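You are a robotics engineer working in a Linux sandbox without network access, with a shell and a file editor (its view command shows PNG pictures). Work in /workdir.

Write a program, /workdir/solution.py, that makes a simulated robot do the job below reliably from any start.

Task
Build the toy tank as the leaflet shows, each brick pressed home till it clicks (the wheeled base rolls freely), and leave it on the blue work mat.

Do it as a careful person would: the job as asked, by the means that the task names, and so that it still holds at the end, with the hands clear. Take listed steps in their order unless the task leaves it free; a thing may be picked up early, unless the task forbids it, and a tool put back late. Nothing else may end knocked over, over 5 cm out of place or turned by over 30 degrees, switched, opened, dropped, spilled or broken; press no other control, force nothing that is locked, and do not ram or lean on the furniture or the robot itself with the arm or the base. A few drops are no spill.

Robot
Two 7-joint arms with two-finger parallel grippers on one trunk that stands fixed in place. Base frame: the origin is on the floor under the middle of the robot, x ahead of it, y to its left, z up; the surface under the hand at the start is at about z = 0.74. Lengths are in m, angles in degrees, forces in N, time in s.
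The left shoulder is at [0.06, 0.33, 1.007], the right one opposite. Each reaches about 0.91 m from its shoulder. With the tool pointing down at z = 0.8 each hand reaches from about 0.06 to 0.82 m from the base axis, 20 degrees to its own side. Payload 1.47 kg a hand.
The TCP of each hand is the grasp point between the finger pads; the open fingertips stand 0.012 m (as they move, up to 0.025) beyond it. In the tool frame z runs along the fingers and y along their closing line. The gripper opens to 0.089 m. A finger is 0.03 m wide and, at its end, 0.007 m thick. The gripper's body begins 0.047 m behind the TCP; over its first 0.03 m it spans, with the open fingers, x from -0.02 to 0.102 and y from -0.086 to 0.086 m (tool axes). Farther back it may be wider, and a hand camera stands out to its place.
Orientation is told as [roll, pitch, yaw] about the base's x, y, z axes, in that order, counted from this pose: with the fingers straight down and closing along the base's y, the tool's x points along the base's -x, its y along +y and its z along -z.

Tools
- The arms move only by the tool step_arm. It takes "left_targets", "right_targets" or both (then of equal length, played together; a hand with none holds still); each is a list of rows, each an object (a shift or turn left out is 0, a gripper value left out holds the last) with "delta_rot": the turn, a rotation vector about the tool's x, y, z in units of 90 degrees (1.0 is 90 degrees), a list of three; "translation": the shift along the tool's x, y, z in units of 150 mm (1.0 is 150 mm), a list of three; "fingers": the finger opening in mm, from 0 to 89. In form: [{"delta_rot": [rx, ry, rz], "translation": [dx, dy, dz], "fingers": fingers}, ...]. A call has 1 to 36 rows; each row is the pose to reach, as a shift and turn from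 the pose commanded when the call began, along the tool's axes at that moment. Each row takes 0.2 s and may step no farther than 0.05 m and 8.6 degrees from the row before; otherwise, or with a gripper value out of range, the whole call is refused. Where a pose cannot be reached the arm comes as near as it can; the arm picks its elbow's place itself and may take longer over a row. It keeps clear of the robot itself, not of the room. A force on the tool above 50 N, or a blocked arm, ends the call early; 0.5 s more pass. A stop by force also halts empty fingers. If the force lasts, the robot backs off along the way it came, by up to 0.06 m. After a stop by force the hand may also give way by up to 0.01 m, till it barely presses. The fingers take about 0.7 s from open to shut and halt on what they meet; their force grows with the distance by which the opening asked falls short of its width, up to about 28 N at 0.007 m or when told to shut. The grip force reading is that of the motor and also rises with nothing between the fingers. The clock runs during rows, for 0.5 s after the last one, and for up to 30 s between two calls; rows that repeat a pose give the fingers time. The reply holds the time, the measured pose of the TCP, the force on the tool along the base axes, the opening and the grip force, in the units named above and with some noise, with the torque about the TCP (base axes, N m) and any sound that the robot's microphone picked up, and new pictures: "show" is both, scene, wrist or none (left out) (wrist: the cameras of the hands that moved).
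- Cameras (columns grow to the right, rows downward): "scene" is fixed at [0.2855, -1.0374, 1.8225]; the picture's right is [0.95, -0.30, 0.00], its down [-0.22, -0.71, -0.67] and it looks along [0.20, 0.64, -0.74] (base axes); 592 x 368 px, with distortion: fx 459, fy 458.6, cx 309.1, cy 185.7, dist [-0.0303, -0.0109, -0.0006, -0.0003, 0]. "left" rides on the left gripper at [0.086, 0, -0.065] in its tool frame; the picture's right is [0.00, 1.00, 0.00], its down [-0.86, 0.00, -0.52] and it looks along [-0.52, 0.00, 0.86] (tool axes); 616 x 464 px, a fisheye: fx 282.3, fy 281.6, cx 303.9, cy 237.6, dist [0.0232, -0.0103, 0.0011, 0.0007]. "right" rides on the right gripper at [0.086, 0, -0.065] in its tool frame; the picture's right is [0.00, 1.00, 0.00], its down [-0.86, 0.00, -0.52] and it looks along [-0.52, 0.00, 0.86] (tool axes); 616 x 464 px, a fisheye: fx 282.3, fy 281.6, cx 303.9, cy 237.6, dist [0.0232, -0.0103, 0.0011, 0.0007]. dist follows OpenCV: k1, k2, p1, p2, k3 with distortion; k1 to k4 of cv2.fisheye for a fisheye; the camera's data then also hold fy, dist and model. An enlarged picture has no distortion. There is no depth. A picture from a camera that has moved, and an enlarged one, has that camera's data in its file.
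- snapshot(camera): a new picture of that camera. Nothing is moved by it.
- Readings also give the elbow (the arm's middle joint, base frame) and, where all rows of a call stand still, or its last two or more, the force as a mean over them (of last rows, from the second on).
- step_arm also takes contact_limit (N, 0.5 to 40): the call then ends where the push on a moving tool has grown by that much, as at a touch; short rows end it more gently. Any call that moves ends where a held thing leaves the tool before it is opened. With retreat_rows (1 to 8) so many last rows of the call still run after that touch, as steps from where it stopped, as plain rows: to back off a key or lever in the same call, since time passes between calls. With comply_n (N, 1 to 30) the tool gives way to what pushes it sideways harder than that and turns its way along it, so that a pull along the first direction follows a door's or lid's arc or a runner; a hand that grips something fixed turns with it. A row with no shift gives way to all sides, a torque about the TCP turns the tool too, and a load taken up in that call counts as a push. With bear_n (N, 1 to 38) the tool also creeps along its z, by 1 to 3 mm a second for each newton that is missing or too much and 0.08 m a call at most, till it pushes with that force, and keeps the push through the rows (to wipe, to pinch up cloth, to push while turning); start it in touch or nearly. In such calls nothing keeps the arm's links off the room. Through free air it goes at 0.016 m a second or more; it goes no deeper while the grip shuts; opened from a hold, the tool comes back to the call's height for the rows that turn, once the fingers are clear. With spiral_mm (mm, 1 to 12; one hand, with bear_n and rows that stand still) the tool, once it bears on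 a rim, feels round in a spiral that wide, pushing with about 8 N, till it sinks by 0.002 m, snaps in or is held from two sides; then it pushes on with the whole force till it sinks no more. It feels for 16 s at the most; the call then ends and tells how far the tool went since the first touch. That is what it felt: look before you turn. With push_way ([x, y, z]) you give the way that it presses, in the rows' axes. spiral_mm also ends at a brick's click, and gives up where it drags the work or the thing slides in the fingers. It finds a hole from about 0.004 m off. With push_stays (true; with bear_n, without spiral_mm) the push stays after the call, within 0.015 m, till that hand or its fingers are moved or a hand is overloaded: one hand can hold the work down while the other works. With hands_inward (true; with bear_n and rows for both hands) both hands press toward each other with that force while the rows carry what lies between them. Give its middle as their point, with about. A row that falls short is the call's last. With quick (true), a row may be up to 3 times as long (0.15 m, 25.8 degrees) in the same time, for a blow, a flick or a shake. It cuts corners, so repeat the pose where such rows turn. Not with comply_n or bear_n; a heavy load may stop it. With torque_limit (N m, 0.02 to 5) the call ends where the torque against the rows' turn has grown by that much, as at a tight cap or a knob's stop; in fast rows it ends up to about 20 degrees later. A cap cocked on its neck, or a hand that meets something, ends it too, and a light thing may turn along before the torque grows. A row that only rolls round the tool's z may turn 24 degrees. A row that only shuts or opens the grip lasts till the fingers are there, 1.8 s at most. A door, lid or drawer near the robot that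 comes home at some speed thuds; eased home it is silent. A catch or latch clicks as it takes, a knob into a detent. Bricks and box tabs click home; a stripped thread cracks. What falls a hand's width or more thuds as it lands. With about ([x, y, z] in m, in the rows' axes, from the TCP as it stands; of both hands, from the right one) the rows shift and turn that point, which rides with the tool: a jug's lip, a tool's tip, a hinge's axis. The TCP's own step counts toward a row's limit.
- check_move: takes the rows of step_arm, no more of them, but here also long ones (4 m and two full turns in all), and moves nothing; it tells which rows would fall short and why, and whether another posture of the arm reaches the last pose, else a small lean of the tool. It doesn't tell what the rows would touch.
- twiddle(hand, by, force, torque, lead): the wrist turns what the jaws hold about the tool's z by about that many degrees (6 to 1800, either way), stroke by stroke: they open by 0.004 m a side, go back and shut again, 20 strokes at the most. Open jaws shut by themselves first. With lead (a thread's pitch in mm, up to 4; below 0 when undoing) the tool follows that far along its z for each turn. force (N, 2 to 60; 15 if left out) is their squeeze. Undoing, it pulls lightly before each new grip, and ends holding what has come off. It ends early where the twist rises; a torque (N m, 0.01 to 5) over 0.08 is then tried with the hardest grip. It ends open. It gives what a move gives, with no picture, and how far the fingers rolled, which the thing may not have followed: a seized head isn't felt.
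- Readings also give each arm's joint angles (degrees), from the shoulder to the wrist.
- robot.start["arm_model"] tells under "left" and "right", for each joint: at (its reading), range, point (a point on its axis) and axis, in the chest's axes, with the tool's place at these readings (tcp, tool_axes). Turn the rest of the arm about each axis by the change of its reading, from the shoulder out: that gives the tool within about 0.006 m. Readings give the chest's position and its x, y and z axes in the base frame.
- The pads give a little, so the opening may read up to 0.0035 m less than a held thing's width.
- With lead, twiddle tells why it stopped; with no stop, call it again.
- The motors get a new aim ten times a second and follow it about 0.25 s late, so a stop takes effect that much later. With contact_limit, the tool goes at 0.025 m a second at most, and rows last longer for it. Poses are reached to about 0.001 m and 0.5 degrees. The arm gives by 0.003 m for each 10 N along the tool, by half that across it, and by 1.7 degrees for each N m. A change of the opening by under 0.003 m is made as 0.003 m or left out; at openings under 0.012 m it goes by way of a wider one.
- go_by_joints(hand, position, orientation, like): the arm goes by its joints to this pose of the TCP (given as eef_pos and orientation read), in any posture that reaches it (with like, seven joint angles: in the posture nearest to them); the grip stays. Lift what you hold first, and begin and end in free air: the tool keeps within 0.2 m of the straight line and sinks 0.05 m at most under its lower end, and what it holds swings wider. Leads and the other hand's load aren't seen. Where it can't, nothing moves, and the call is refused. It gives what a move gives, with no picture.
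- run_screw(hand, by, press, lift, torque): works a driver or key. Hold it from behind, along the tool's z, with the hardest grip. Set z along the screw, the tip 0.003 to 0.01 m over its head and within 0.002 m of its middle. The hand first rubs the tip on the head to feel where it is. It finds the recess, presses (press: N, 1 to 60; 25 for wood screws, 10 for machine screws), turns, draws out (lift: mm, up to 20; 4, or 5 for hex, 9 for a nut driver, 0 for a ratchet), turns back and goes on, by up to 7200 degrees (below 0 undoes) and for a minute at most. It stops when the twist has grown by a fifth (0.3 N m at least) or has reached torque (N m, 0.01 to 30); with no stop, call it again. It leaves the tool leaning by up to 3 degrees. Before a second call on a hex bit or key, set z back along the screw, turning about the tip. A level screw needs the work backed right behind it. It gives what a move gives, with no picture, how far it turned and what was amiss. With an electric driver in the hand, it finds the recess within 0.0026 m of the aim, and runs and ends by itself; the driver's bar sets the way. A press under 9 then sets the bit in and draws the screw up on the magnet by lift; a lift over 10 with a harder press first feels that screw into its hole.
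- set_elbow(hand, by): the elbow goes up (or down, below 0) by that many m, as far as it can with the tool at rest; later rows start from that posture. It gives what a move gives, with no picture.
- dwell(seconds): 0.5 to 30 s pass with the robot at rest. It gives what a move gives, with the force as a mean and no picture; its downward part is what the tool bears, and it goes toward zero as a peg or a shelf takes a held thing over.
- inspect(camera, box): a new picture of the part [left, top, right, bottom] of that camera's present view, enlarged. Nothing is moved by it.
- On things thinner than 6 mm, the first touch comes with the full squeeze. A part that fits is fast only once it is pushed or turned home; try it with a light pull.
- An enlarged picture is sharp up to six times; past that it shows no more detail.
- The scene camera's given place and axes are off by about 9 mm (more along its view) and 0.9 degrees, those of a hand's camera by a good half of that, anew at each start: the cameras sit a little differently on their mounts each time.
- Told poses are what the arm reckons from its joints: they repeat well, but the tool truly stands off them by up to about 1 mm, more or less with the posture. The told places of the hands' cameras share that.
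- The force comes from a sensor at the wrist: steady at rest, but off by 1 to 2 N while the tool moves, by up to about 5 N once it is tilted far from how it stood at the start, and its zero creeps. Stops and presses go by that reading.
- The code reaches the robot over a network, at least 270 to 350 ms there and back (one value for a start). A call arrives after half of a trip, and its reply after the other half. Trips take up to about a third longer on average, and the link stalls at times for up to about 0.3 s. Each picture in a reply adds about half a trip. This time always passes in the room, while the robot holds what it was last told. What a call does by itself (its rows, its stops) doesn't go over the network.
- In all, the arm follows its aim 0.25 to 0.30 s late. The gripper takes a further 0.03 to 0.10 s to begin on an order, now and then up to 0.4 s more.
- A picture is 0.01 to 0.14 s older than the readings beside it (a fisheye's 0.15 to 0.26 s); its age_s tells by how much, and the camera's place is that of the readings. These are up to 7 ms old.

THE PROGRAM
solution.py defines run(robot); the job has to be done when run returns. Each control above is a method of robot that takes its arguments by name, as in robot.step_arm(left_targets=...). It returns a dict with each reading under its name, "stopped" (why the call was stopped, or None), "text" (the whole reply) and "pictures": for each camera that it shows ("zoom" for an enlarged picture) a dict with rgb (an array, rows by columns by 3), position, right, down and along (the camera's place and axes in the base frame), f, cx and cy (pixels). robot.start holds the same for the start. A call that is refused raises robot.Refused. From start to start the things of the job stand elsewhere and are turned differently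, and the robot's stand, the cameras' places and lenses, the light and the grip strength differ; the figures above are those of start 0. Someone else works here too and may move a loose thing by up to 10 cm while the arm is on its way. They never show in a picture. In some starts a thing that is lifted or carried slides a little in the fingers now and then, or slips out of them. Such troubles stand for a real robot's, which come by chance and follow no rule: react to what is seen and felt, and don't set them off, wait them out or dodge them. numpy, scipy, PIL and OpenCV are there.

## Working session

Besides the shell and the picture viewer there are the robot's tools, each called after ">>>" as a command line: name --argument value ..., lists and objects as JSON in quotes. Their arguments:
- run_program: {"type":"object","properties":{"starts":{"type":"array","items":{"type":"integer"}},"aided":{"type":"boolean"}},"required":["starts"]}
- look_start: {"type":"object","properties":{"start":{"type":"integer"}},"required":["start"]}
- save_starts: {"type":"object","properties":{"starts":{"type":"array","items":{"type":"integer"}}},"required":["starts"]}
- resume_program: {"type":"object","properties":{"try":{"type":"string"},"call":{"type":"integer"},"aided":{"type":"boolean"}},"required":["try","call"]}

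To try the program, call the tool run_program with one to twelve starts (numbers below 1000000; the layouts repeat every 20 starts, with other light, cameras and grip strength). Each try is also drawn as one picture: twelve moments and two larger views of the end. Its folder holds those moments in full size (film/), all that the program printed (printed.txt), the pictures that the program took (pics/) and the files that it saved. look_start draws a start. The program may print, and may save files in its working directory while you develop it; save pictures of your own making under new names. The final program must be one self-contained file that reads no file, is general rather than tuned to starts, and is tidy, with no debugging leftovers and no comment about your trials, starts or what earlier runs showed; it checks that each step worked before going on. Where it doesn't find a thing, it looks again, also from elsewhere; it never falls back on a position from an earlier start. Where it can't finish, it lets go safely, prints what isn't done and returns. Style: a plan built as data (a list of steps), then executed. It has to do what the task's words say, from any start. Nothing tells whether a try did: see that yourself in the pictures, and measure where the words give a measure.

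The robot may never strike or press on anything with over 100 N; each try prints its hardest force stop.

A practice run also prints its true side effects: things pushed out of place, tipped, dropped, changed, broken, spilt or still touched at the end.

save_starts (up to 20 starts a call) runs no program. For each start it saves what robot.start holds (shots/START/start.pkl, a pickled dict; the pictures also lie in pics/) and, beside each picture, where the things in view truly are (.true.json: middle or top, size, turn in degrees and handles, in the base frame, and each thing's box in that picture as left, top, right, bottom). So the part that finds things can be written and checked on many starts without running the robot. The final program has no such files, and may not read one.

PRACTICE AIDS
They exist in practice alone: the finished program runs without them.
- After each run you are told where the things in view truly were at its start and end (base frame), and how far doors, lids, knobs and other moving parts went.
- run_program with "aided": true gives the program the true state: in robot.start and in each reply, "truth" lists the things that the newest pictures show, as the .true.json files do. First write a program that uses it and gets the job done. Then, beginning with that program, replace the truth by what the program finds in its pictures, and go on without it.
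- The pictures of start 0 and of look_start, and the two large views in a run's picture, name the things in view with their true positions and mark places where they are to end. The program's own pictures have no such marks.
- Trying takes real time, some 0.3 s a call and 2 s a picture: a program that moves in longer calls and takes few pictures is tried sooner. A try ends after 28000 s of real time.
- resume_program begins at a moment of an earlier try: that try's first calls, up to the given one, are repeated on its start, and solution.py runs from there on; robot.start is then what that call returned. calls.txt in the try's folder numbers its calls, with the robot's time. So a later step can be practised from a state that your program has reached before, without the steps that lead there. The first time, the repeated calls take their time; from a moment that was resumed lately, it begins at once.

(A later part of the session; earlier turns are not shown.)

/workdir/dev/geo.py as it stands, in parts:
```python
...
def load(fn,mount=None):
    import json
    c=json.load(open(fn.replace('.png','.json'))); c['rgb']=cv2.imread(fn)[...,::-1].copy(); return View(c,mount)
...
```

```bash
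cd /workdir; ls; ls dev; cat dev/geo.py
```

```text
dev
pics
runs
shots
solution.py
start0
arm.py
base.py
geo.py
mk.sh
mont.py
import numpy as np, cv2
from scipy.spatial.transform import Rotation as Rot
from scipy.spatial import ConvexHull

PITCH, LEVEL, STUD_H, STUD_R, HOLE_R = 16.0, 6.4, 4.25, 4.7, 2.9
BASE_H = 32.0

def frame(xyz=(0,0,0), yaw=0., pitch=0., roll=0.):
    T=np.eye(4); T[:3,:3]=Rot.from_euler('xyz',[roll,pitch,yaw],degrees=True).as_matrix(); T[:3,3]=xyz; return T
def nudge(v):
    T=np.eye(4); T[:3,:3]=Rot.from_rotvec(v[3:],degrees=True).as_matrix(); T[:3,3]=v[:3]; return T
def params(T):
    return np.r_[T[:3,3],Rot.from_matrix(T[:3,:3]).as_rotvec(degrees=True)]
inv=np.linalg.inv
def apply(T,P): return np.asarray(P,float)@T[:3,:3].T+T[:3,3]

class Shape:
    def __init__(s):
        s.hulls=[]; s.cyls=np.zeros((0,5)); s.pts=np.zeros((0,3)); s.tan=np.zeros((0,3)); s.kind=np.zeros(0,int)
    def edge(s,P,T,kind):
        s.pts=np.vstack([s.pts,P]); s.tan=np.vstack([s.tan,T]); s.kind=np.r_[s.kind,np.full(len(P),kind)]
    def line(s,a,b,kind=0):
        a=np.array(a,float);b=np.array(b,float); L=np.linalg.norm(b-a); n=max(1,int(L/1.5))
        t=(np.arange(n)+.5)/n; t=(1+t*(L-2))/L
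        s.edge(a+t[:,None]*(b-a),np.tile((b-a)/L,(n,1)),kind)
    def circle(s,x,y,z,r,kind):
        n=int(2*np.pi*r/1.5)//2*2; a=np.arange(n)*2*np.pi/n
        s.edge(np.c_[x+r*np.cos(a),y+r*np.sin(a),np.full(n,z)],np.c_[-np.sin(a),np.cos(a),0*a],kind)
    def prism(s,outline,y0,y1,edges=True):
        V=np.array([(x,y,z) for x,z in outline for y in (y0,y1)],float)
        s.hulls.append(np.unique(ConvexHull(V).equations.round(6),axis=0))
        if edges:
            for (x,z),(xn,zn) in zip(outline,outline[1:]+outline[:1]):
                s.line((x,y0,z),(x,y1,z),int(z==0))
                for y in (y0,y1): s.line((x,y,z),(xn,y,zn),int(z==zn==0))
    def box(s,x0,x1,y0,y1,z0,z1,edges=True):
        s.prism([(x0,z0),(x1,z0),(x1,z1),(x0,z1)],y0,y1,edges)
    def cyl(s,x,y,r,z0,z1,stud=False):
        s.cyls=np.vstack([s.cyls,[x,y,r,z0,z1]])
        s.circle(x,y,z1,r,2 if stud else 0); s.circle(x,y,z0,r,4 if stud else 1)
        if stud: s.circle(x,y,z1,HOLE_R,3)
    def studs(s,xs,ys,z):
        for x in xs:
            for y in ys: s.cyl(x,y,STUD_R,z,z+STUD_H,True)
    def add(s,o,T):
        Ti=inv(T); s.hulls+=[h@Ti for h in o.hulls]
        if len(o.cyls):
            c=o.cyls.copy(); c[:,:2]=apply(T,np.c_[c[:,:2],0*c[:,0]])[:,:2]; c[:,3:]+=T[2,3]; s.cyls=np.vstack([s.cyls,c])
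        s.pts=np.vstack([s.pts,apply(T,o.pts)]); s.tan=np.vstack([s.tan,o.tan@T[:3,:3].T]); s.kind=np.r_[s.kind,o.kind]
    def hides(s,P,eye,gap=0.25):
        D=eye-P; L=np.linalg.norm(D,axis=1); D=D/L[:,None]
        out=np.zeros(len(P),bool)
        with np.errstate(all='ignore'):
            for h in s.hulls:
                a=P@h[:,:3].T+h[:,3]+0.02; b=D@h[:,:3].T; b=np.where(np.abs(b)<1e-9,1e-9,b); t=-a/b
                t0=np.where(b<0,t,-np.inf).max(1); t1=np.where(b>0,t,np.inf).min(1)
                out|=np.minimum(t1,L)-np.maximum(t0,0)>gap
            if len(s.cyls):
                c=s.cyls; ox=P[:,:1]-c[:,0]; oy=P[:,1:2]-c[:,1]
                A=(D[:,:2]**2).sum(1)[:,None]+1e-12; B=ox*D[:,:1]+oy*D[:,1:2]; C=ox**2+oy**2-(c[:,2]-0.02)**2
                q=np.sqrt(B*B-A*C); za=(c[:,3]+.02-P[:,2:])/D[:,2:]; zb=(c[:,4]-.02-P[:,2:])/D[:,2:]
                t0=np.maximum(np.maximum((-B-q)/A,np.minimum(za,zb)),0); t1=np.minimum((-B+q)/A,np.maximum(za,zb))
                out|=(t1-t0>gap).any(1)
        return out
    def seen(s,eye):
        P,T,K=[s.pts],[s.tan],[s.kind]
        for x,y,r,z0,z1 in s.cyls:
            d=np.hypot(eye[0]-x,eye[1]-y)
            if d<2*r: continue
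            zs=np.arange(z0+1.3,z1-1,1.5)
            for sg in(-1,1):
                a=np.arctan2(eye[1]-y,eye[0]-x)+sg*np.arccos(r/d)
                P.append(np.c_[0*zs+x+r*np.cos(a),0*zs+y+r*np.sin(a),zs]); T.append(np.tile([0,0,1.],(len(zs),1))); K.append(np.full(len(zs),5 if r==STUD_R else 0))
        P,T,K=np.vstack(P),np.vstack(T),np.concatenate(K)
        ok=~s.hides(P,eye)
        return P[ok],T[ok],K[ok]

def row(n): return (np.arange(n)-(n-1)/2)*PITCH
GAP=0.2
def brick(nx,ny,lv):
    s=Shape(); a,b=nx*8-GAP,ny*8-GAP; s.box(-a,a,-b,b,0,lv*LEVEL); s.studs(row(nx),row(ny),lv*LEVEL); return s
def slope():
    s=Shape(); a=16-GAP; s.prism([(-a,0),(a,0),(a,4.),(0,19.2),(-a,19.2)],-32+GAP,32-GAP); s.studs([-8],row(4),19.2); return s
def rnd(n,lv):
    s=Shape(); s.cyl(0,0,n*8-GAP,0,lv*LEVEL); s.studs(row(n),row(n),lv*LEVEL); return s
def base():
    s=Shape(); s.box(-64+GAP,64-GAP,-32+GAP,32-GAP,BASE_H-9.6,BASE_H); s.studs(row(8),row(4),BASE_H)
    a=np.arange(16)*np.pi/8
    for x in(-48,0,48):
        for y0,y1 in((-45,-33),(33,45)):
            s.prism([(x+14*np.cos(t),14+14*np.sin(t)) for t in a],y0,y1,False)
    return s

class View:
    def __init__(s,pic,mount=None):
        s.rgb=pic['rgb']; s.f=pic['f']; s.c=np.array([pic['cx'],pic['cy']])
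        s.told=np.eye(4); s.told[:3,:3]=Rot.from_matrix(np.c_[pic['right'],pic['down'],pic['along']]).as_matrix(); s.told[:3,3]=np.array(pic['position'])*1000
        s.T=s.told@(np.eye(4) if mount is None else mount)
        s.img=cv2.GaussianBlur(s.rgb.astype(np.float32),(0,0),1.0)
    def project(s,Q): return s.c+s.f*Q[...,:2]/Q[...,2:]
    def edges(s,T,shape,blockers=()):
        eye=apply(inv(T),s.T[:3,3]); P,Tn,K=shape.seen(eye)
        for Tb,b in blockers:
            ok=~b.hides(apply(inv(Tb)@T,P),apply(inv(Tb),s.T[:3,3])); P,Tn,K=P[ok],Tn[ok],K[ok]
        M=inv(s.T)@T; uv=s.project(apply(M,P)); t=s.project(apply(M,P+0.1*Tn))-uv
        n=np.linalg.norm(t,axis=1); ok=(uv>6).all(1)&(uv<np.array(s.rgb.shape[1::-1])-7).all(1)&(n>1e-3)
        t=t/np.maximum(n,1e-9)[:,None]
        return P[ok],uv[ok],np.c_[-t[:,1],t[:,0]][ok],K[ok]
    def profile(s,uv,nrm,R):
        k=np.arange(-R-1,R+2); tan=np.c_[nrm[:,1],-nrm[:,0]]
        acc=0
        for o in(-1.5,0,1.5):
            m=(uv[:,None]+o*tan[:,None]+k[None,:,None]*nrm[:,None]).astype(np.float32)
            acc=acc+cv2.remap(s.img,m[...,0],m[...,1],cv2.INTER_LINEAR,borderMode=cv2.BORDER_REPLICATE)/3
        g=np.linalg.norm(acc[:,2:]-acc[:,:-2],axis=2)/2
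        return g,acc.mean((1,2))
    def match(s,uv,nrm,R):
        g,lum=s.profile(uv,nrm,R+1); k=np.arange(-R,R+1)
        mid=g[:,1:-1]; peak=(mid>=g[:,:-2])&(mid>g[:,2:])
        sc=np.where(peak,np.sqrt(mid)*np.exp(-.5*(k/(0.7*R))**2),0); i=sc.argmax(1); j=np.arange(len(uv))
        a,b,c=g[j,i],g[j,i+1],g[j,i+2]
        off=k[i]+np.clip(0.5*(a-c)/np.minimum(a-2*b+c,-1e-6),-1,1)
        w=np.where(sc[j,i]>0,np.clip((b-0.8)/(1.5+0.03*lum),0,1),0)
        return off,w
    def draw(s,items,scale=1):
        im=cv2.resize((255*(s.rgb/255.)**0.7).astype(np.uint8),None,fx=scale,fy=scale,interpolation=cv2.INTER_CUBIC)
        for T,shape,bl in items:
            for u in s.edges(T,shape,bl)[1]: cv2.circle(im,tuple(np.round(((u+.5)*scale-.5)*16).astype(int).tolist()),8,(255,0,0),-1,cv2.LINE_AA,4)
        return im[...,::-1]
KW=np.array([1,0.3,1,1,0.3,1.])
def adjust(terms,x0,prior,ranges=(3,2,1.2,0.7,0.5)):
    """terms: list of (view, shape, fn(x)->(camera pose, part pose), blockers)."""
    x=np.array(x0,float); x0=x.copy(); prior=np.array(prior,float)
    for rng in ranges:
        data=[]
        for v,shape,fn,bl in terms:
            v.T,T=fn(x); P,uv,nrm,K=v.edges(T,shape,bl)
            if len(P)<5: continue
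            ppm=v.f/np.median(apply(inv(v.T)@T,P)[:,2]); R=max(2,int(round(rng*ppm)))
            off,w=v.match(uv,nrm,R); data.append((v,fn,P,nrm,(uv*nrm).sum(1)+off,w*KW[K],R,K,ppm))
        def res(x):
            out=[]
            for v,fn,P,nrm,tg,w,R,K,ppm in data:
                C,T=fn(x); out.append((v.project(apply(inv(C)@T,P))*nrm).sum(1)-tg)
            return np.concatenate(out)
        w=np.concatenate([d[5] for d in data]); sg=np.concatenate([np.full(len(d[5]),max(0.8,0.35*d[6])) for d in data])
        r=res(x); J=np.stack([(res(x+0.01*e)-r)/0.01 for e in np.eye(len(x))],1); dx=0*x
        for _ in range(6):
            W=0.1*w/(1+((r+J@dx)/sg)**2)**2
            H=J.T@(W[:,None]*J)+np.diag(prior**-2.)
            dx=-np.linalg.solve(H,J.T@(W*r)+(x-x0)/prior**2)
        x=x+dx
    r=res(x); good=(w*(np.abs(r)<1.5)).sum()/np.concatenate([KW[d[7]] for d in data]).sum()
    for v,shape,fn,bl in terms: v.T=fn(x)[0]
    return x,good,np.sqrt(np.diag(inv(H))),(r,w,np.concatenate([d[7] for d in data]),np.concatenate([np.full(len(d[5]),d[8]) for d in data]))
def search(v,shape,T,span,yaws,step=1.0,blockers=()):
    """coarse search over shifts in the part's plane and yaws"""
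    ppm=v.f/apply(inv(v.T),T[:3,3])[2]
    L=cv2.GaussianBlur(np.log(v.rgb.astype(np.float32)+15),(0,0),max(1,0.4*step*ppm))
    gx=cv2.Sobel(L,cv2.CV_32F,1,0)/8*ppm; gy=cv2.Sobel(L,cv2.CV_32F,0,1)/8*ppm
    G=np.dstack([(gx*gx).sum(2),(gx*gy).sum(2),(gy*gy).sum(2)])
    g=np.arange(-span,span+.01,step); S=np.stack(np.meshgrid(g,g,[0.]),-1).reshape(-1,3); best=(-1,T)
    for yaw in yaws:
        Ty=T@frame(yaw=yaw); P,uv,n,K=v.edges(Ty,shape,blockers)
        if len(P)<10: continue
        i=np.random.RandomState(0).permutation(len(P))[:400]; P,n,K=P[i],n[i],K[i]
        m=v.project(apply(inv(v.T)@Ty,P[None]+S[:,None])).astype(np.float32)
        q=cv2.remap(G,m[...,0],m[...,1],cv2.INTER_NEAREST)
        e=np.sqrt(np.maximum(q[...,0]*n[:,0]**2+2*q[...,1]*n[:,0]*n[:,1]+q[...,2]*n[:,1]**2,0))
        sc=(e/(e+0.3))@KW[K]/KW[K].sum(); k=sc.argmax()
        if sc[k]>best[0]: best=(sc[k],Ty@frame(S[k]))
    return best
def load(fn,mount=None):
    import json
    c=json.load(open(fn.replace('.png','.json'))); c['rgb']=cv2.imread(fn)[...,::-1].copy(); return View(c,mount)
def search3(v,shape,T,span,depths,yaws=(0,),step=1.0,blockers=()):
    """coarse search over shifts across and along the view"""
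    ppm=v.f/apply(inv(v.T),T[:3,3])[2]
    L=cv2.GaussianBlur(np.log(v.rgb.astype(np.float32)+15),(0,0),max(1,0.4*step*ppm))
    gx=cv2.Sobel(L,cv2.CV_32F,1,0)/8*ppm; gy=cv2.Sobel(L,cv2.CV_32F,0,1)/8*ppm
    G=np.dstack([(gx*gx).sum(2),(gx*gy).sum(2),(gy*gy).sum(2)])
    g=np.arange(-span,span+.01,step); best=(-1,T)
    for yaw in yaws:
        Ty=T@frame(yaw=yaw); P,uv,n,K=v.edges(Ty,shape,blockers)
        if len(P)<10: continue
        i=np.random.RandomState(0).permutation(len(P))[:400]; P,n,K=P[i],n[i],K[i]
        Q=apply(inv(v.T)@Ty,P); ray=Q.mean(0)/np.linalg.norm(Q.mean(0))
        for d in depths:
            S=np.stack(np.meshgrid(g,g,[0.]),-1).reshape(-1,3)+d*ray
            m=v.project(Q[None]+S[:,None]).astype(np.float32)
            q=cv2.remap(G,m[...,0],m[...,1],cv2.INTER_NEAREST)
            e=np.sqrt(np.maximum(q[...,0]*n[:,0]**2+2*q[...,1]*n[:,0]*n[:,1]+q[...,2]*n[:,1]**2,0))
            sc=(e/(e+0.3))@KW[K]/KW[K].sum(); k=sc.argmax()
            if sc[k]>best[0]: best=(sc[k],frame(v.T[:3,:3]@S[k])@Ty)
    return best
```

```bash
cd /workdir; cat dev/arm.py; cat dev/mk.sh; cat dev/mont.py; cat dev/base.py; ls runs
```

```text
np.set_printoptions(precision=2,suppress=True,linewidth=170)
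FLIP=np.diag([-1.,1,-1,1])
CAM=np.array([[0,.8568,.5157,-86],[1,0,0,0],[0,.5157,-.8568,65],[0,0,0,1.]])
def tip(w): return float(np.interp(w,[0,16,32,48,64,70,89],[24.1,25,24.7,23,20,18.4,12.2]))
def fingers_shape(w):
    s=Shape(); t=tip(w)
    for sg in(-1,1):
        a,b=sorted((sg*(w/2-.3),sg*(w/2+7.5))); s.box(-15.5,15.5,a,b,-t-.5,-t+45,False)
        a,b=sorted((sg*(w/2+5),sg*(w/2+16))); s.box(-13,13,a,b,-t+14,-t+60,False)
    return s
class Arm:
    def __init__(s,robot,h,mount=np.zeros(6)):
        s.robot=robot; s.h=h; s.r=robot.start; s.aim=s.pose(); s.mount=nudge(np.array(mount,float))
        s.lens=robot.start.get('pictures',{}).get(h) or robot.snapshot(camera=h)['pictures'][h]
    def pose(s):
        ro,pi,ya=s.r[s.h+'_orientation']; return frame(np.array(s.r[s.h+'_eef_pos'])*1000,ya,pi,ro)
    def width(s): return s.r[s.h+'_width']*1000
    def force(s): return np.array(s.r[s.h+'_contact_force'])
    def go(s,*targets,fingers=None,hold=0,step=40,**kw):
        poses=[]; last=s.aim
        for T in targets:
            v=params(inv(last)@T); n=int(max(1,np.ceil(np.linalg.norm(v[:3])/step),np.ceil(np.linalg.norm(v[3:])/8)))
            poses+=[last@nudge(v*(i+1)/n) for i in range(n)]; last=T
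        poses+=[last]*hold
        while poses:
            chunk,poses=poses[:36],poses[36:]; rows=[]
            for T in chunk:
                v=params(FLIP@inv(s.aim)@T@FLIP); row={'translation':(v[:3]/150).tolist(),'delta_rot':(v[3:]/90).tolist()}
                if fingers is not None: row['fingers']=float(fingers)
                rows.append(row)
            s.r=s.robot.step_arm(**{s.h+'_targets':rows},**kw)
            if s.r['stopped'] or 'bear_n' in kw or 'comply_n' in kw: s.aim=s.pose(); break
            s.aim=chunk[-1]
        return s.r
    def grip(s,w,hold=2): return s.go(s.aim,fingers=w,hold=hold)
    def look(s,P,rad):
        c=s.lens; q=apply(inv(s.pose()@CAM@s.mount),P)
        r=np.hypot(q[0],q[1])+1e-9; th=np.arctan2(r,q[2]); uv=np.array([c['cx'],c['cy']])+c['f']*th*q[:2]/r; w=c['f']*rad/np.linalg.norm(q)
        box=[int(max(0,uv[0]-w)),int(max(0,uv[1]-w)),int(min(616,uv[0]+w)),int(min(464,uv[1]+w))]
        v=View(s.robot.inspect(camera=s.h,box=box)['pictures']['zoom'],s.mount); v.hand=s.pose(); v.told=v.hand@CAM; v.T=v.told@s.mount; return v
    def say(s,tag=''):
        r=s.r;h=s.h
        print(tag,f"t={r['time']} p={np.array(r[h+'_eef_pos'])*1000} o={r[h+'_orientation']} F={r[h+'_contact_force']} T={r[h+'_ft_torque']} w={s.width():.1f} g={r[h+'_grip_force']} | "+' '.join(l for l in r['text'].split('\n') if not l.startswith(('left_','right_','chest','time','right j','left j')))[:330])
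def up(T,dz): return frame((0,0,dz))@T
def fit(v,shape,T,span=5,yaws=(-3,0,3),bl=(),prior=(9,9,1,.01,.01,5)):
    sc,T=search(v,shape,T,span,yaws,blockers=bl); C=v.T
    x,good,sd,_=adjust([(v,shape,lambda x:(C,T@nudge(x)),bl)],np.zeros(6),prior,(2,1.2,1.2,.7,.5))
    return T@nudge(x),good,sd
def yaw_of(T): return np.degrees(np.arctan2(T[1,0],T[0,0]))
def level(T): return frame(T[:3,3],yaw_of(T))
def save(name,v,items): cv2.imwrite(name+'.png',v.draw(items))
M0=[2.6,4.05,-10.04,-0.21,-0.32,0.23]
#!/bin/bash
cat /workdir/dev/geo.py /workdir/dev/arm.py - > /workdir/solution.py
import sys
from PIL import Image
def mont(fs,out='/tmp/m.png',cols=3,size=None):
    ims=[Image.open(f).convert('RGB') for f in fs]
    if size: ims=[i.resize((size,int(size*i.height/i.width)),Image.LANCZOS) for i in ims]
    w=max(i.width for i in ims);h=max(i.height for i in ims)
    cols=min(cols,len(ims))
    W=Image.new('RGB',(w*cols,h*((len(ims)+cols-1)//cols)))
    for k,i in enumerate(ims): W.paste(i,((k%cols)*w,(k//cols)*h))
    W.save(out)
if __name__=='__main__':
    mont(sys.argv[3:],cols=int(sys.argv[1]),size=int(sys.argv[2]) or None)
import numpy as np, cv2, pickle
from scipy.spatial.transform import Rotation as Rot
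R0=np.diag([-1.,1,-1])
def pose(r,h):
    return np.array(r[h+'_eef_pos']), Rot.from_euler('xyz',r[h+'_orientation'],degrees=True).as_matrix()@R0
def ori(roll=0,pitch=0,yaw=0):
    return Rot.from_euler('xyz',[roll,pitch,yaw],degrees=True).as_matrix()@R0
class Bot:
    def __init__(s,robot):
        s.robot=robot; s.r=robot.start; s.n=0
    def move(s,h,p,R,fingers=None,**kw):
        p0,Ra=pose(s.r,h)
        d=Ra.T@(np.array(p)-p0); rv=Rot.from_matrix(Ra.T@R).as_rotvec(degrees=True)
        n=int(max(1,np.ceil(np.linalg.norm(d)/0.04),np.ceil(np.linalg.norm(rv)/8)))
        rows=[]
        for i in range(1,n+1):
            row={'translation':(d*i/n/0.15).tolist(),'delta_rot':(rv*i/n/90).tolist()}
            if fingers is not None: row['fingers']=fingers
            rows.append(row)
        s.r=s.robot.step_arm(**{h+'_targets':rows},**kw)
        return s.r
CAM=np.array([0.086,0,-0.065])
def fish(c,P):
    q=np.stack([(P-c['position'])@c[k] for k in('right','down','along')],-1)
    r=np.hypot(q[...,0],q[...,1])+1e-12; th=np.arctan2(r,q[...,2]); k=c['dist']
    td=th*(1+k[0]*th**2+k[1]*th**4+k[2]*th**6+k[3]*th**8)
    return np.stack([c['cx']+c['f']*td*q[...,0]/r,c['cy']+c['fy']*td*q[...,1]/r],-1)
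def zoom(b,h,P,rad):
    c=dict(b.robot.start['pictures'][h]); p,R=pose(b.r,h)
    c['position']=p+R@CAM; c['right']=R@[0,1,0]; c['down']=R@[-.8568,0,-.5157]; c['along']=R@[-.5157,0,.8568]
    uv=fish(c,np.array(P)); d=np.linalg.norm(P-c['position']); w=c['f']*rad/d
    box=[int(max(0,uv[0]-w)),int(max(0,uv[1]-w)),int(min(616,uv[0]+w)),int(min(464,uv[1]+w))]
    return b.robot.inspect(camera=h,box=box)
def brief(r,h):
    return f"t={r['time']} p={r[h+'_eef_pos']} o={r[h+'_orientation']} F={r[h+'_contact_force']} T={r[h+'_ft_torque']} w={r[h+'_width']} g={r[h+'_grip_force']} stop={r['stopped']} | "+' '.join(l for l in r['text'].split('\n') if not l.startswith(('left','right','chest','time')))
002_start1
003_start0
004_start0
005_start0
006_start0
007_start0
008_start0
009_start0
010_start0
011_start0
012_start0
013_start0
014_start0
015_start0
016_start0
016_start12
016_start19
016_start2
016_start3
016_start4
016_start6
016_start9
```

```bash
cd /workdir; cat solution.py | tail -40; ls runs/016_start2 runs/016_start2/film; cat runs/016_start2/printed.txt; cat runs/016_start2/calls.txt
```

```text
            for T in chunk:
                v=params(FLIP@inv(s.aim)@T@FLIP); row={'translation':(v[:3]/150).tolist(),'delta_rot':(v[3:]/90).tolist()}
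                if fingers is not None: row['fingers']=float(fingers)
                rows.append(row)
            s.r=s.robot.step_arm(**{s.h+'_targets':rows},**kw)
            if s.r['stopped'] or 'bear_n' in kw or 'comply_n' in kw: s.aim=s.pose(); break
            s.aim=chunk[-1]
        return s.r
    def grip(s,w,hold=2): return s.go(s.aim,fingers=w,hold=hold)
    def look(s,P,rad):
        c=s.lens; q=apply(inv(s.pose()@CAM@s.mount),P)
        r=np.hypot(q[0],q[1])+1e-9; th=np.arctan2(r,q[2]); uv=np.array([c['cx'],c['cy']])+c['f']*th*q[:2]/r; w=c['f']*rad/np.linalg.norm(q)
        box=[int(max(0,uv[0]-w)),int(max(0,uv[1]-w)),int(min(616,uv[0]+w)),int(min(464,uv[1]+w))]
        v=View(s.robot.inspect(camera=s.h,box=box)['pictures']['zoom'],s.mount); v.hand=s.pose(); v.told=v.hand@CAM; v.T=v.told@s.mount; return v
    def say(s,tag=''):
        r=s.r;h=s.h
        print(tag,f"t={r['time']} p={np.array(r[h+'_eef_pos'])*1000} o={r[h+'_orientation']} F={r[h+'_contact_force']} T={r[h+'_ft_torque']} w={s.width():.1f} g={r[h+'_grip_force']} | "+' '.join(l for l in r['text'].split('\n') if not l.startswith(('left_','right_','chest','time','right j','left j')))[:330])
def up(T,dz): return frame((0,0,dz))@T
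def fit(v,shape,T,span=5,yaws=(-3,0,3),bl=(),prior=(9,9,1,.01,.01,5)):
    sc,T=search(v,shape,T,span,yaws,blockers=bl); C=v.T
    x,good,sd,_=adjust([(v,shape,lambda x:(C,T@nudge(x)),bl)],np.zeros(6),prior,(2,1.2,1.2,.7,.5))
    return T@nudge(x),good,sd
def yaw_of(T): return np.degrees(np.arctan2(T[1,0],T[0,0]))
def level(T): return frame(T[:3,3],yaw_of(T))
def save(name,v,items): cv2.imwrite(name+'.png',v.draw(items))
M0=[2.6,4.05,-10.04,-0.21,-0.32,0.23]
import pickle
def run(robot):
    out=[]
    for h,ys,park in (('right',(60,-140,-340),(330,-480,1000)),('left',(620,440,260),(330,520,1000))):
        a=Arm(robot,h)
        if h=='left': a.r=last
        for i,y in enumerate(ys):
            a.go(frame((520,y-40,1000),-90),hold=2,fingers=89,show='wrist'); out.append(('wide',h,a.pose(),a.width(),a.r['pictures'][h],a.r[h+'_joint angles']))
            if i==2-2*(h=='left'):
                for w in (89,30):
                    a.grip(w,4); z=robot.inspect(camera=h,box=[130,250,480,440] if w==89 else [214,215,394,395]); out.append(('fingers',h,a.pose(),a.width(),z['pictures']['zoom'],None))
        a.go(frame(park,-90),hold=1); last=a.r; a.say()
    out.append(('scene',None,None,None,robot.snapshot(camera='scene')['pictures']['scene'],None))
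    pickle.dump(out,open('out.pkl','wb'))
runs/016_start2:
calls.txt
film
film.png
out.pkl
pics
printed.txt
solution.py

runs/016_start2/film:
00_0s.png
01_6s.png
02_6s.png
03_13s.png
04_23s.png
05_23s.png
06_28s.png
07_28s.png
08_36s.png
09_36s.png
10_36s.png
11_37s.png
 t=15.8 p=[ 329.5 -479.7  999.6] o=[0.0, 0.1, -89.9] F=[-0.1, -0.1, -0.1] T=[0.02, -0.02, 0.0] w=29.6 g=0.0 | 
 t=36.0 p=[ 271.   397.  1019.5] o=[1.2, -0.2, -63.3] F=[0.0, 0.0, -0.1] T=[0.0, 0.0, 0.01] w=88.7 g=0.1 | the left upper arm leant on something, up to 17 N hardest press of base, trunk or arm so far: 215 N stops so far: 3 stopped in row 8 (left hand): the arm was blocked (upper arm on something outside); the commanded pose is now the measured one
1 3.5 s step_arm
2 5.9 s step_arm
3 8.3 s step_arm
4 10.2 s step_arm
5 10.6 s inspect
6 13.1 s step_arm
7 13.4 s inspect
8 15.8 s step_arm
9 23.1 s step_arm
10 25.1 s step_arm
11 25.4 s inspect
12 28.0 s step_arm
13 28.3 s inspect
14 30.7 s step_arm
15 32.7 s step_arm
16 36.0 s step_arm
17 36.2 s snapshot
```

```bash
cd /workdir; python dev/mont.py 4 400 shots/{0,1,2,3,4,5,6,7,8,9,10,11,12,13,14,15,16,17,18,19}/pics/*scene.png; ls shots/0 shots/0/pics; python -c "
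import json
d=json.load(open('shots/2/pics/000_scene.true.json'));print(d)" | head -c 3000
```

```text
shots/0:
pics
start.pkl

shots/0/pics:
000_left.json
000_left.png
000_left.true.json
000_right.json
000_right.png
000_right.true.json
000_scene.json
000_scene.png
000_scene.true.json
{'time_s': 0.0, 'things': [{'name': 'blue work mat', 'top': [0.45, -0.1, 0.742], 'size': [0.27, 0.24], 'yaw': -90.0}, {'name': 'dark grey wheeled base', 'centre': [0.613, -0.382, 0.758], 'size': [0.128, 0.09, 0.036], 'yaw': 103.0, 'tilt': 0, 'foot_top_z': [0.74, 0.776], 'box': [400, 175, 470, 223]}, {'name': 'black two-by-six building plate', 'centre': [0.534, 0.212, 0.745], 'size': [0.096, 0.032, 0.011], 'yaw': 10.0, 'tilt': 0, 'foot_top_z': [0.74, 0.751], 'box': [231, 84, 265, 105]}, {'name': 'black two-by-six building plate', 'centre': [0.346, 0.199, 0.745], 'size': [0.096, 0.032, 0.011], 'yaw': -105.0, 'tilt': 0, 'foot_top_z': [0.74, 0.751], 'box': [177, 109, 198, 134]}, {'name': 'black two-by-six building plate', 'centre': [0.296, -0.335, 0.745], 'size': [0.096, 0.032, 0.011], 'yaw': 125.0, 'tilt': 0, 'foot_top_z': [0.74, 0.751], 'box': [268, 252, 323, 279]}, {'name': 'green two-by-six brick', 'centre': [0.329, 0.314, 0.752], 'size': [0.096, 0.032, 0.023], 'yaw': -99.0, 'tilt': 0, 'foot_top_z': [0.74, 0.763], 'box': [150, 88, 173, 115]}, {'name': 'green two-by-six brick', 'centre': [0.463, 0.082, 0.752], 'size': [0.096, 0.032, 0.023], 'yaw': -179.0, 'tilt': 0, 'foot_top_z': [0.74, 0.763], 'box': [231, 111, 271, 138]}, {'name': 'yellow round brick', 'centre': [0.334, 0.453, 0.752], 'size': [0.016, 0.016, 0.023], 'yaw': 101.0, 'tilt': 0, 'foot_top_z': [0.74, 0.763], 'box': [138, 73, 146, 84]}, {'name': 'yellow round brick', 'centre': [0.372, -0.383, 0.752], 'size': [0.016, 0.016, 0.023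], 'yaw': -85.0, 'tilt': 0, 'foot_top_z': [0.74, 0.763], 'box': [340, 253, 348, 266]}, {'name': 'green two-by-four sloped brick', 'centre': [0.286, -0.016, 0.752], 'size': [0.032, 0.064, 0.023], 'yaw': -95.0, 'tilt': 0, 'foot_top_z': [0.74, 0.763], 'box': [190, 162, 224, 187]}, {'name': 'beige two-by-four building plate', 'centre': [0.457, -0.551, 0.745], 'size': [0.064, 0.032, 0.011], 'yaw': -159.0, 'tilt': 0, 'foot_top_z': [0.74, 0.751], 'box': [427, 282, 458, 318]}, {'name': 'grey round brick', 'centre': [0.249, 0.202, 0.752], 'size': [0.016, 0.016, 0.023], 'yaw': 117.0, 'tilt': 0, 'foot_top_z': [0.74, 0.763], 'box': [146, 127, 154, 138]}, {'name': 'light green two-by-four sloped brick', 'centre': [0.48, -0.4, 0.752], 'size': [0.032, 0.064, 0.023], 'yaw': 79.0, 'tilt': 0, 'foot_top_z': [0.74, 0.763], 'box': [373, 228, 412, 253]}, {'name': 'light green two-by-four brick', 'centre': [0.263, 0.107, 0.752], 'size': [0.064, 0.032, 0.023], 'yaw': -76.0, 'tilt': 0, 'foot_top_z': [0.74, 0.763], 'box': [158, 139, 187, 162]}, {'name': 'brown round brick', 'centre': [0.265, -0.437, 0.752], 'size': [0.032, 0.032, 0.023], 'yaw': -130.0, 'tilt': 0, 'foot_top_z': [0.74, 0.763], 'box': [307, 298, 325, 320]}, {'name': 'dark grey one-by-eight brick', 'centre': [0.264, -0.143, 0.752], 'size': [0.128, 0.016, 0.023], 'yaw': 130.0, 'tilt': 0, 'foot_top_z': [0.74, 0.763], 'box': [196, 200, 259, 222]}]}
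```

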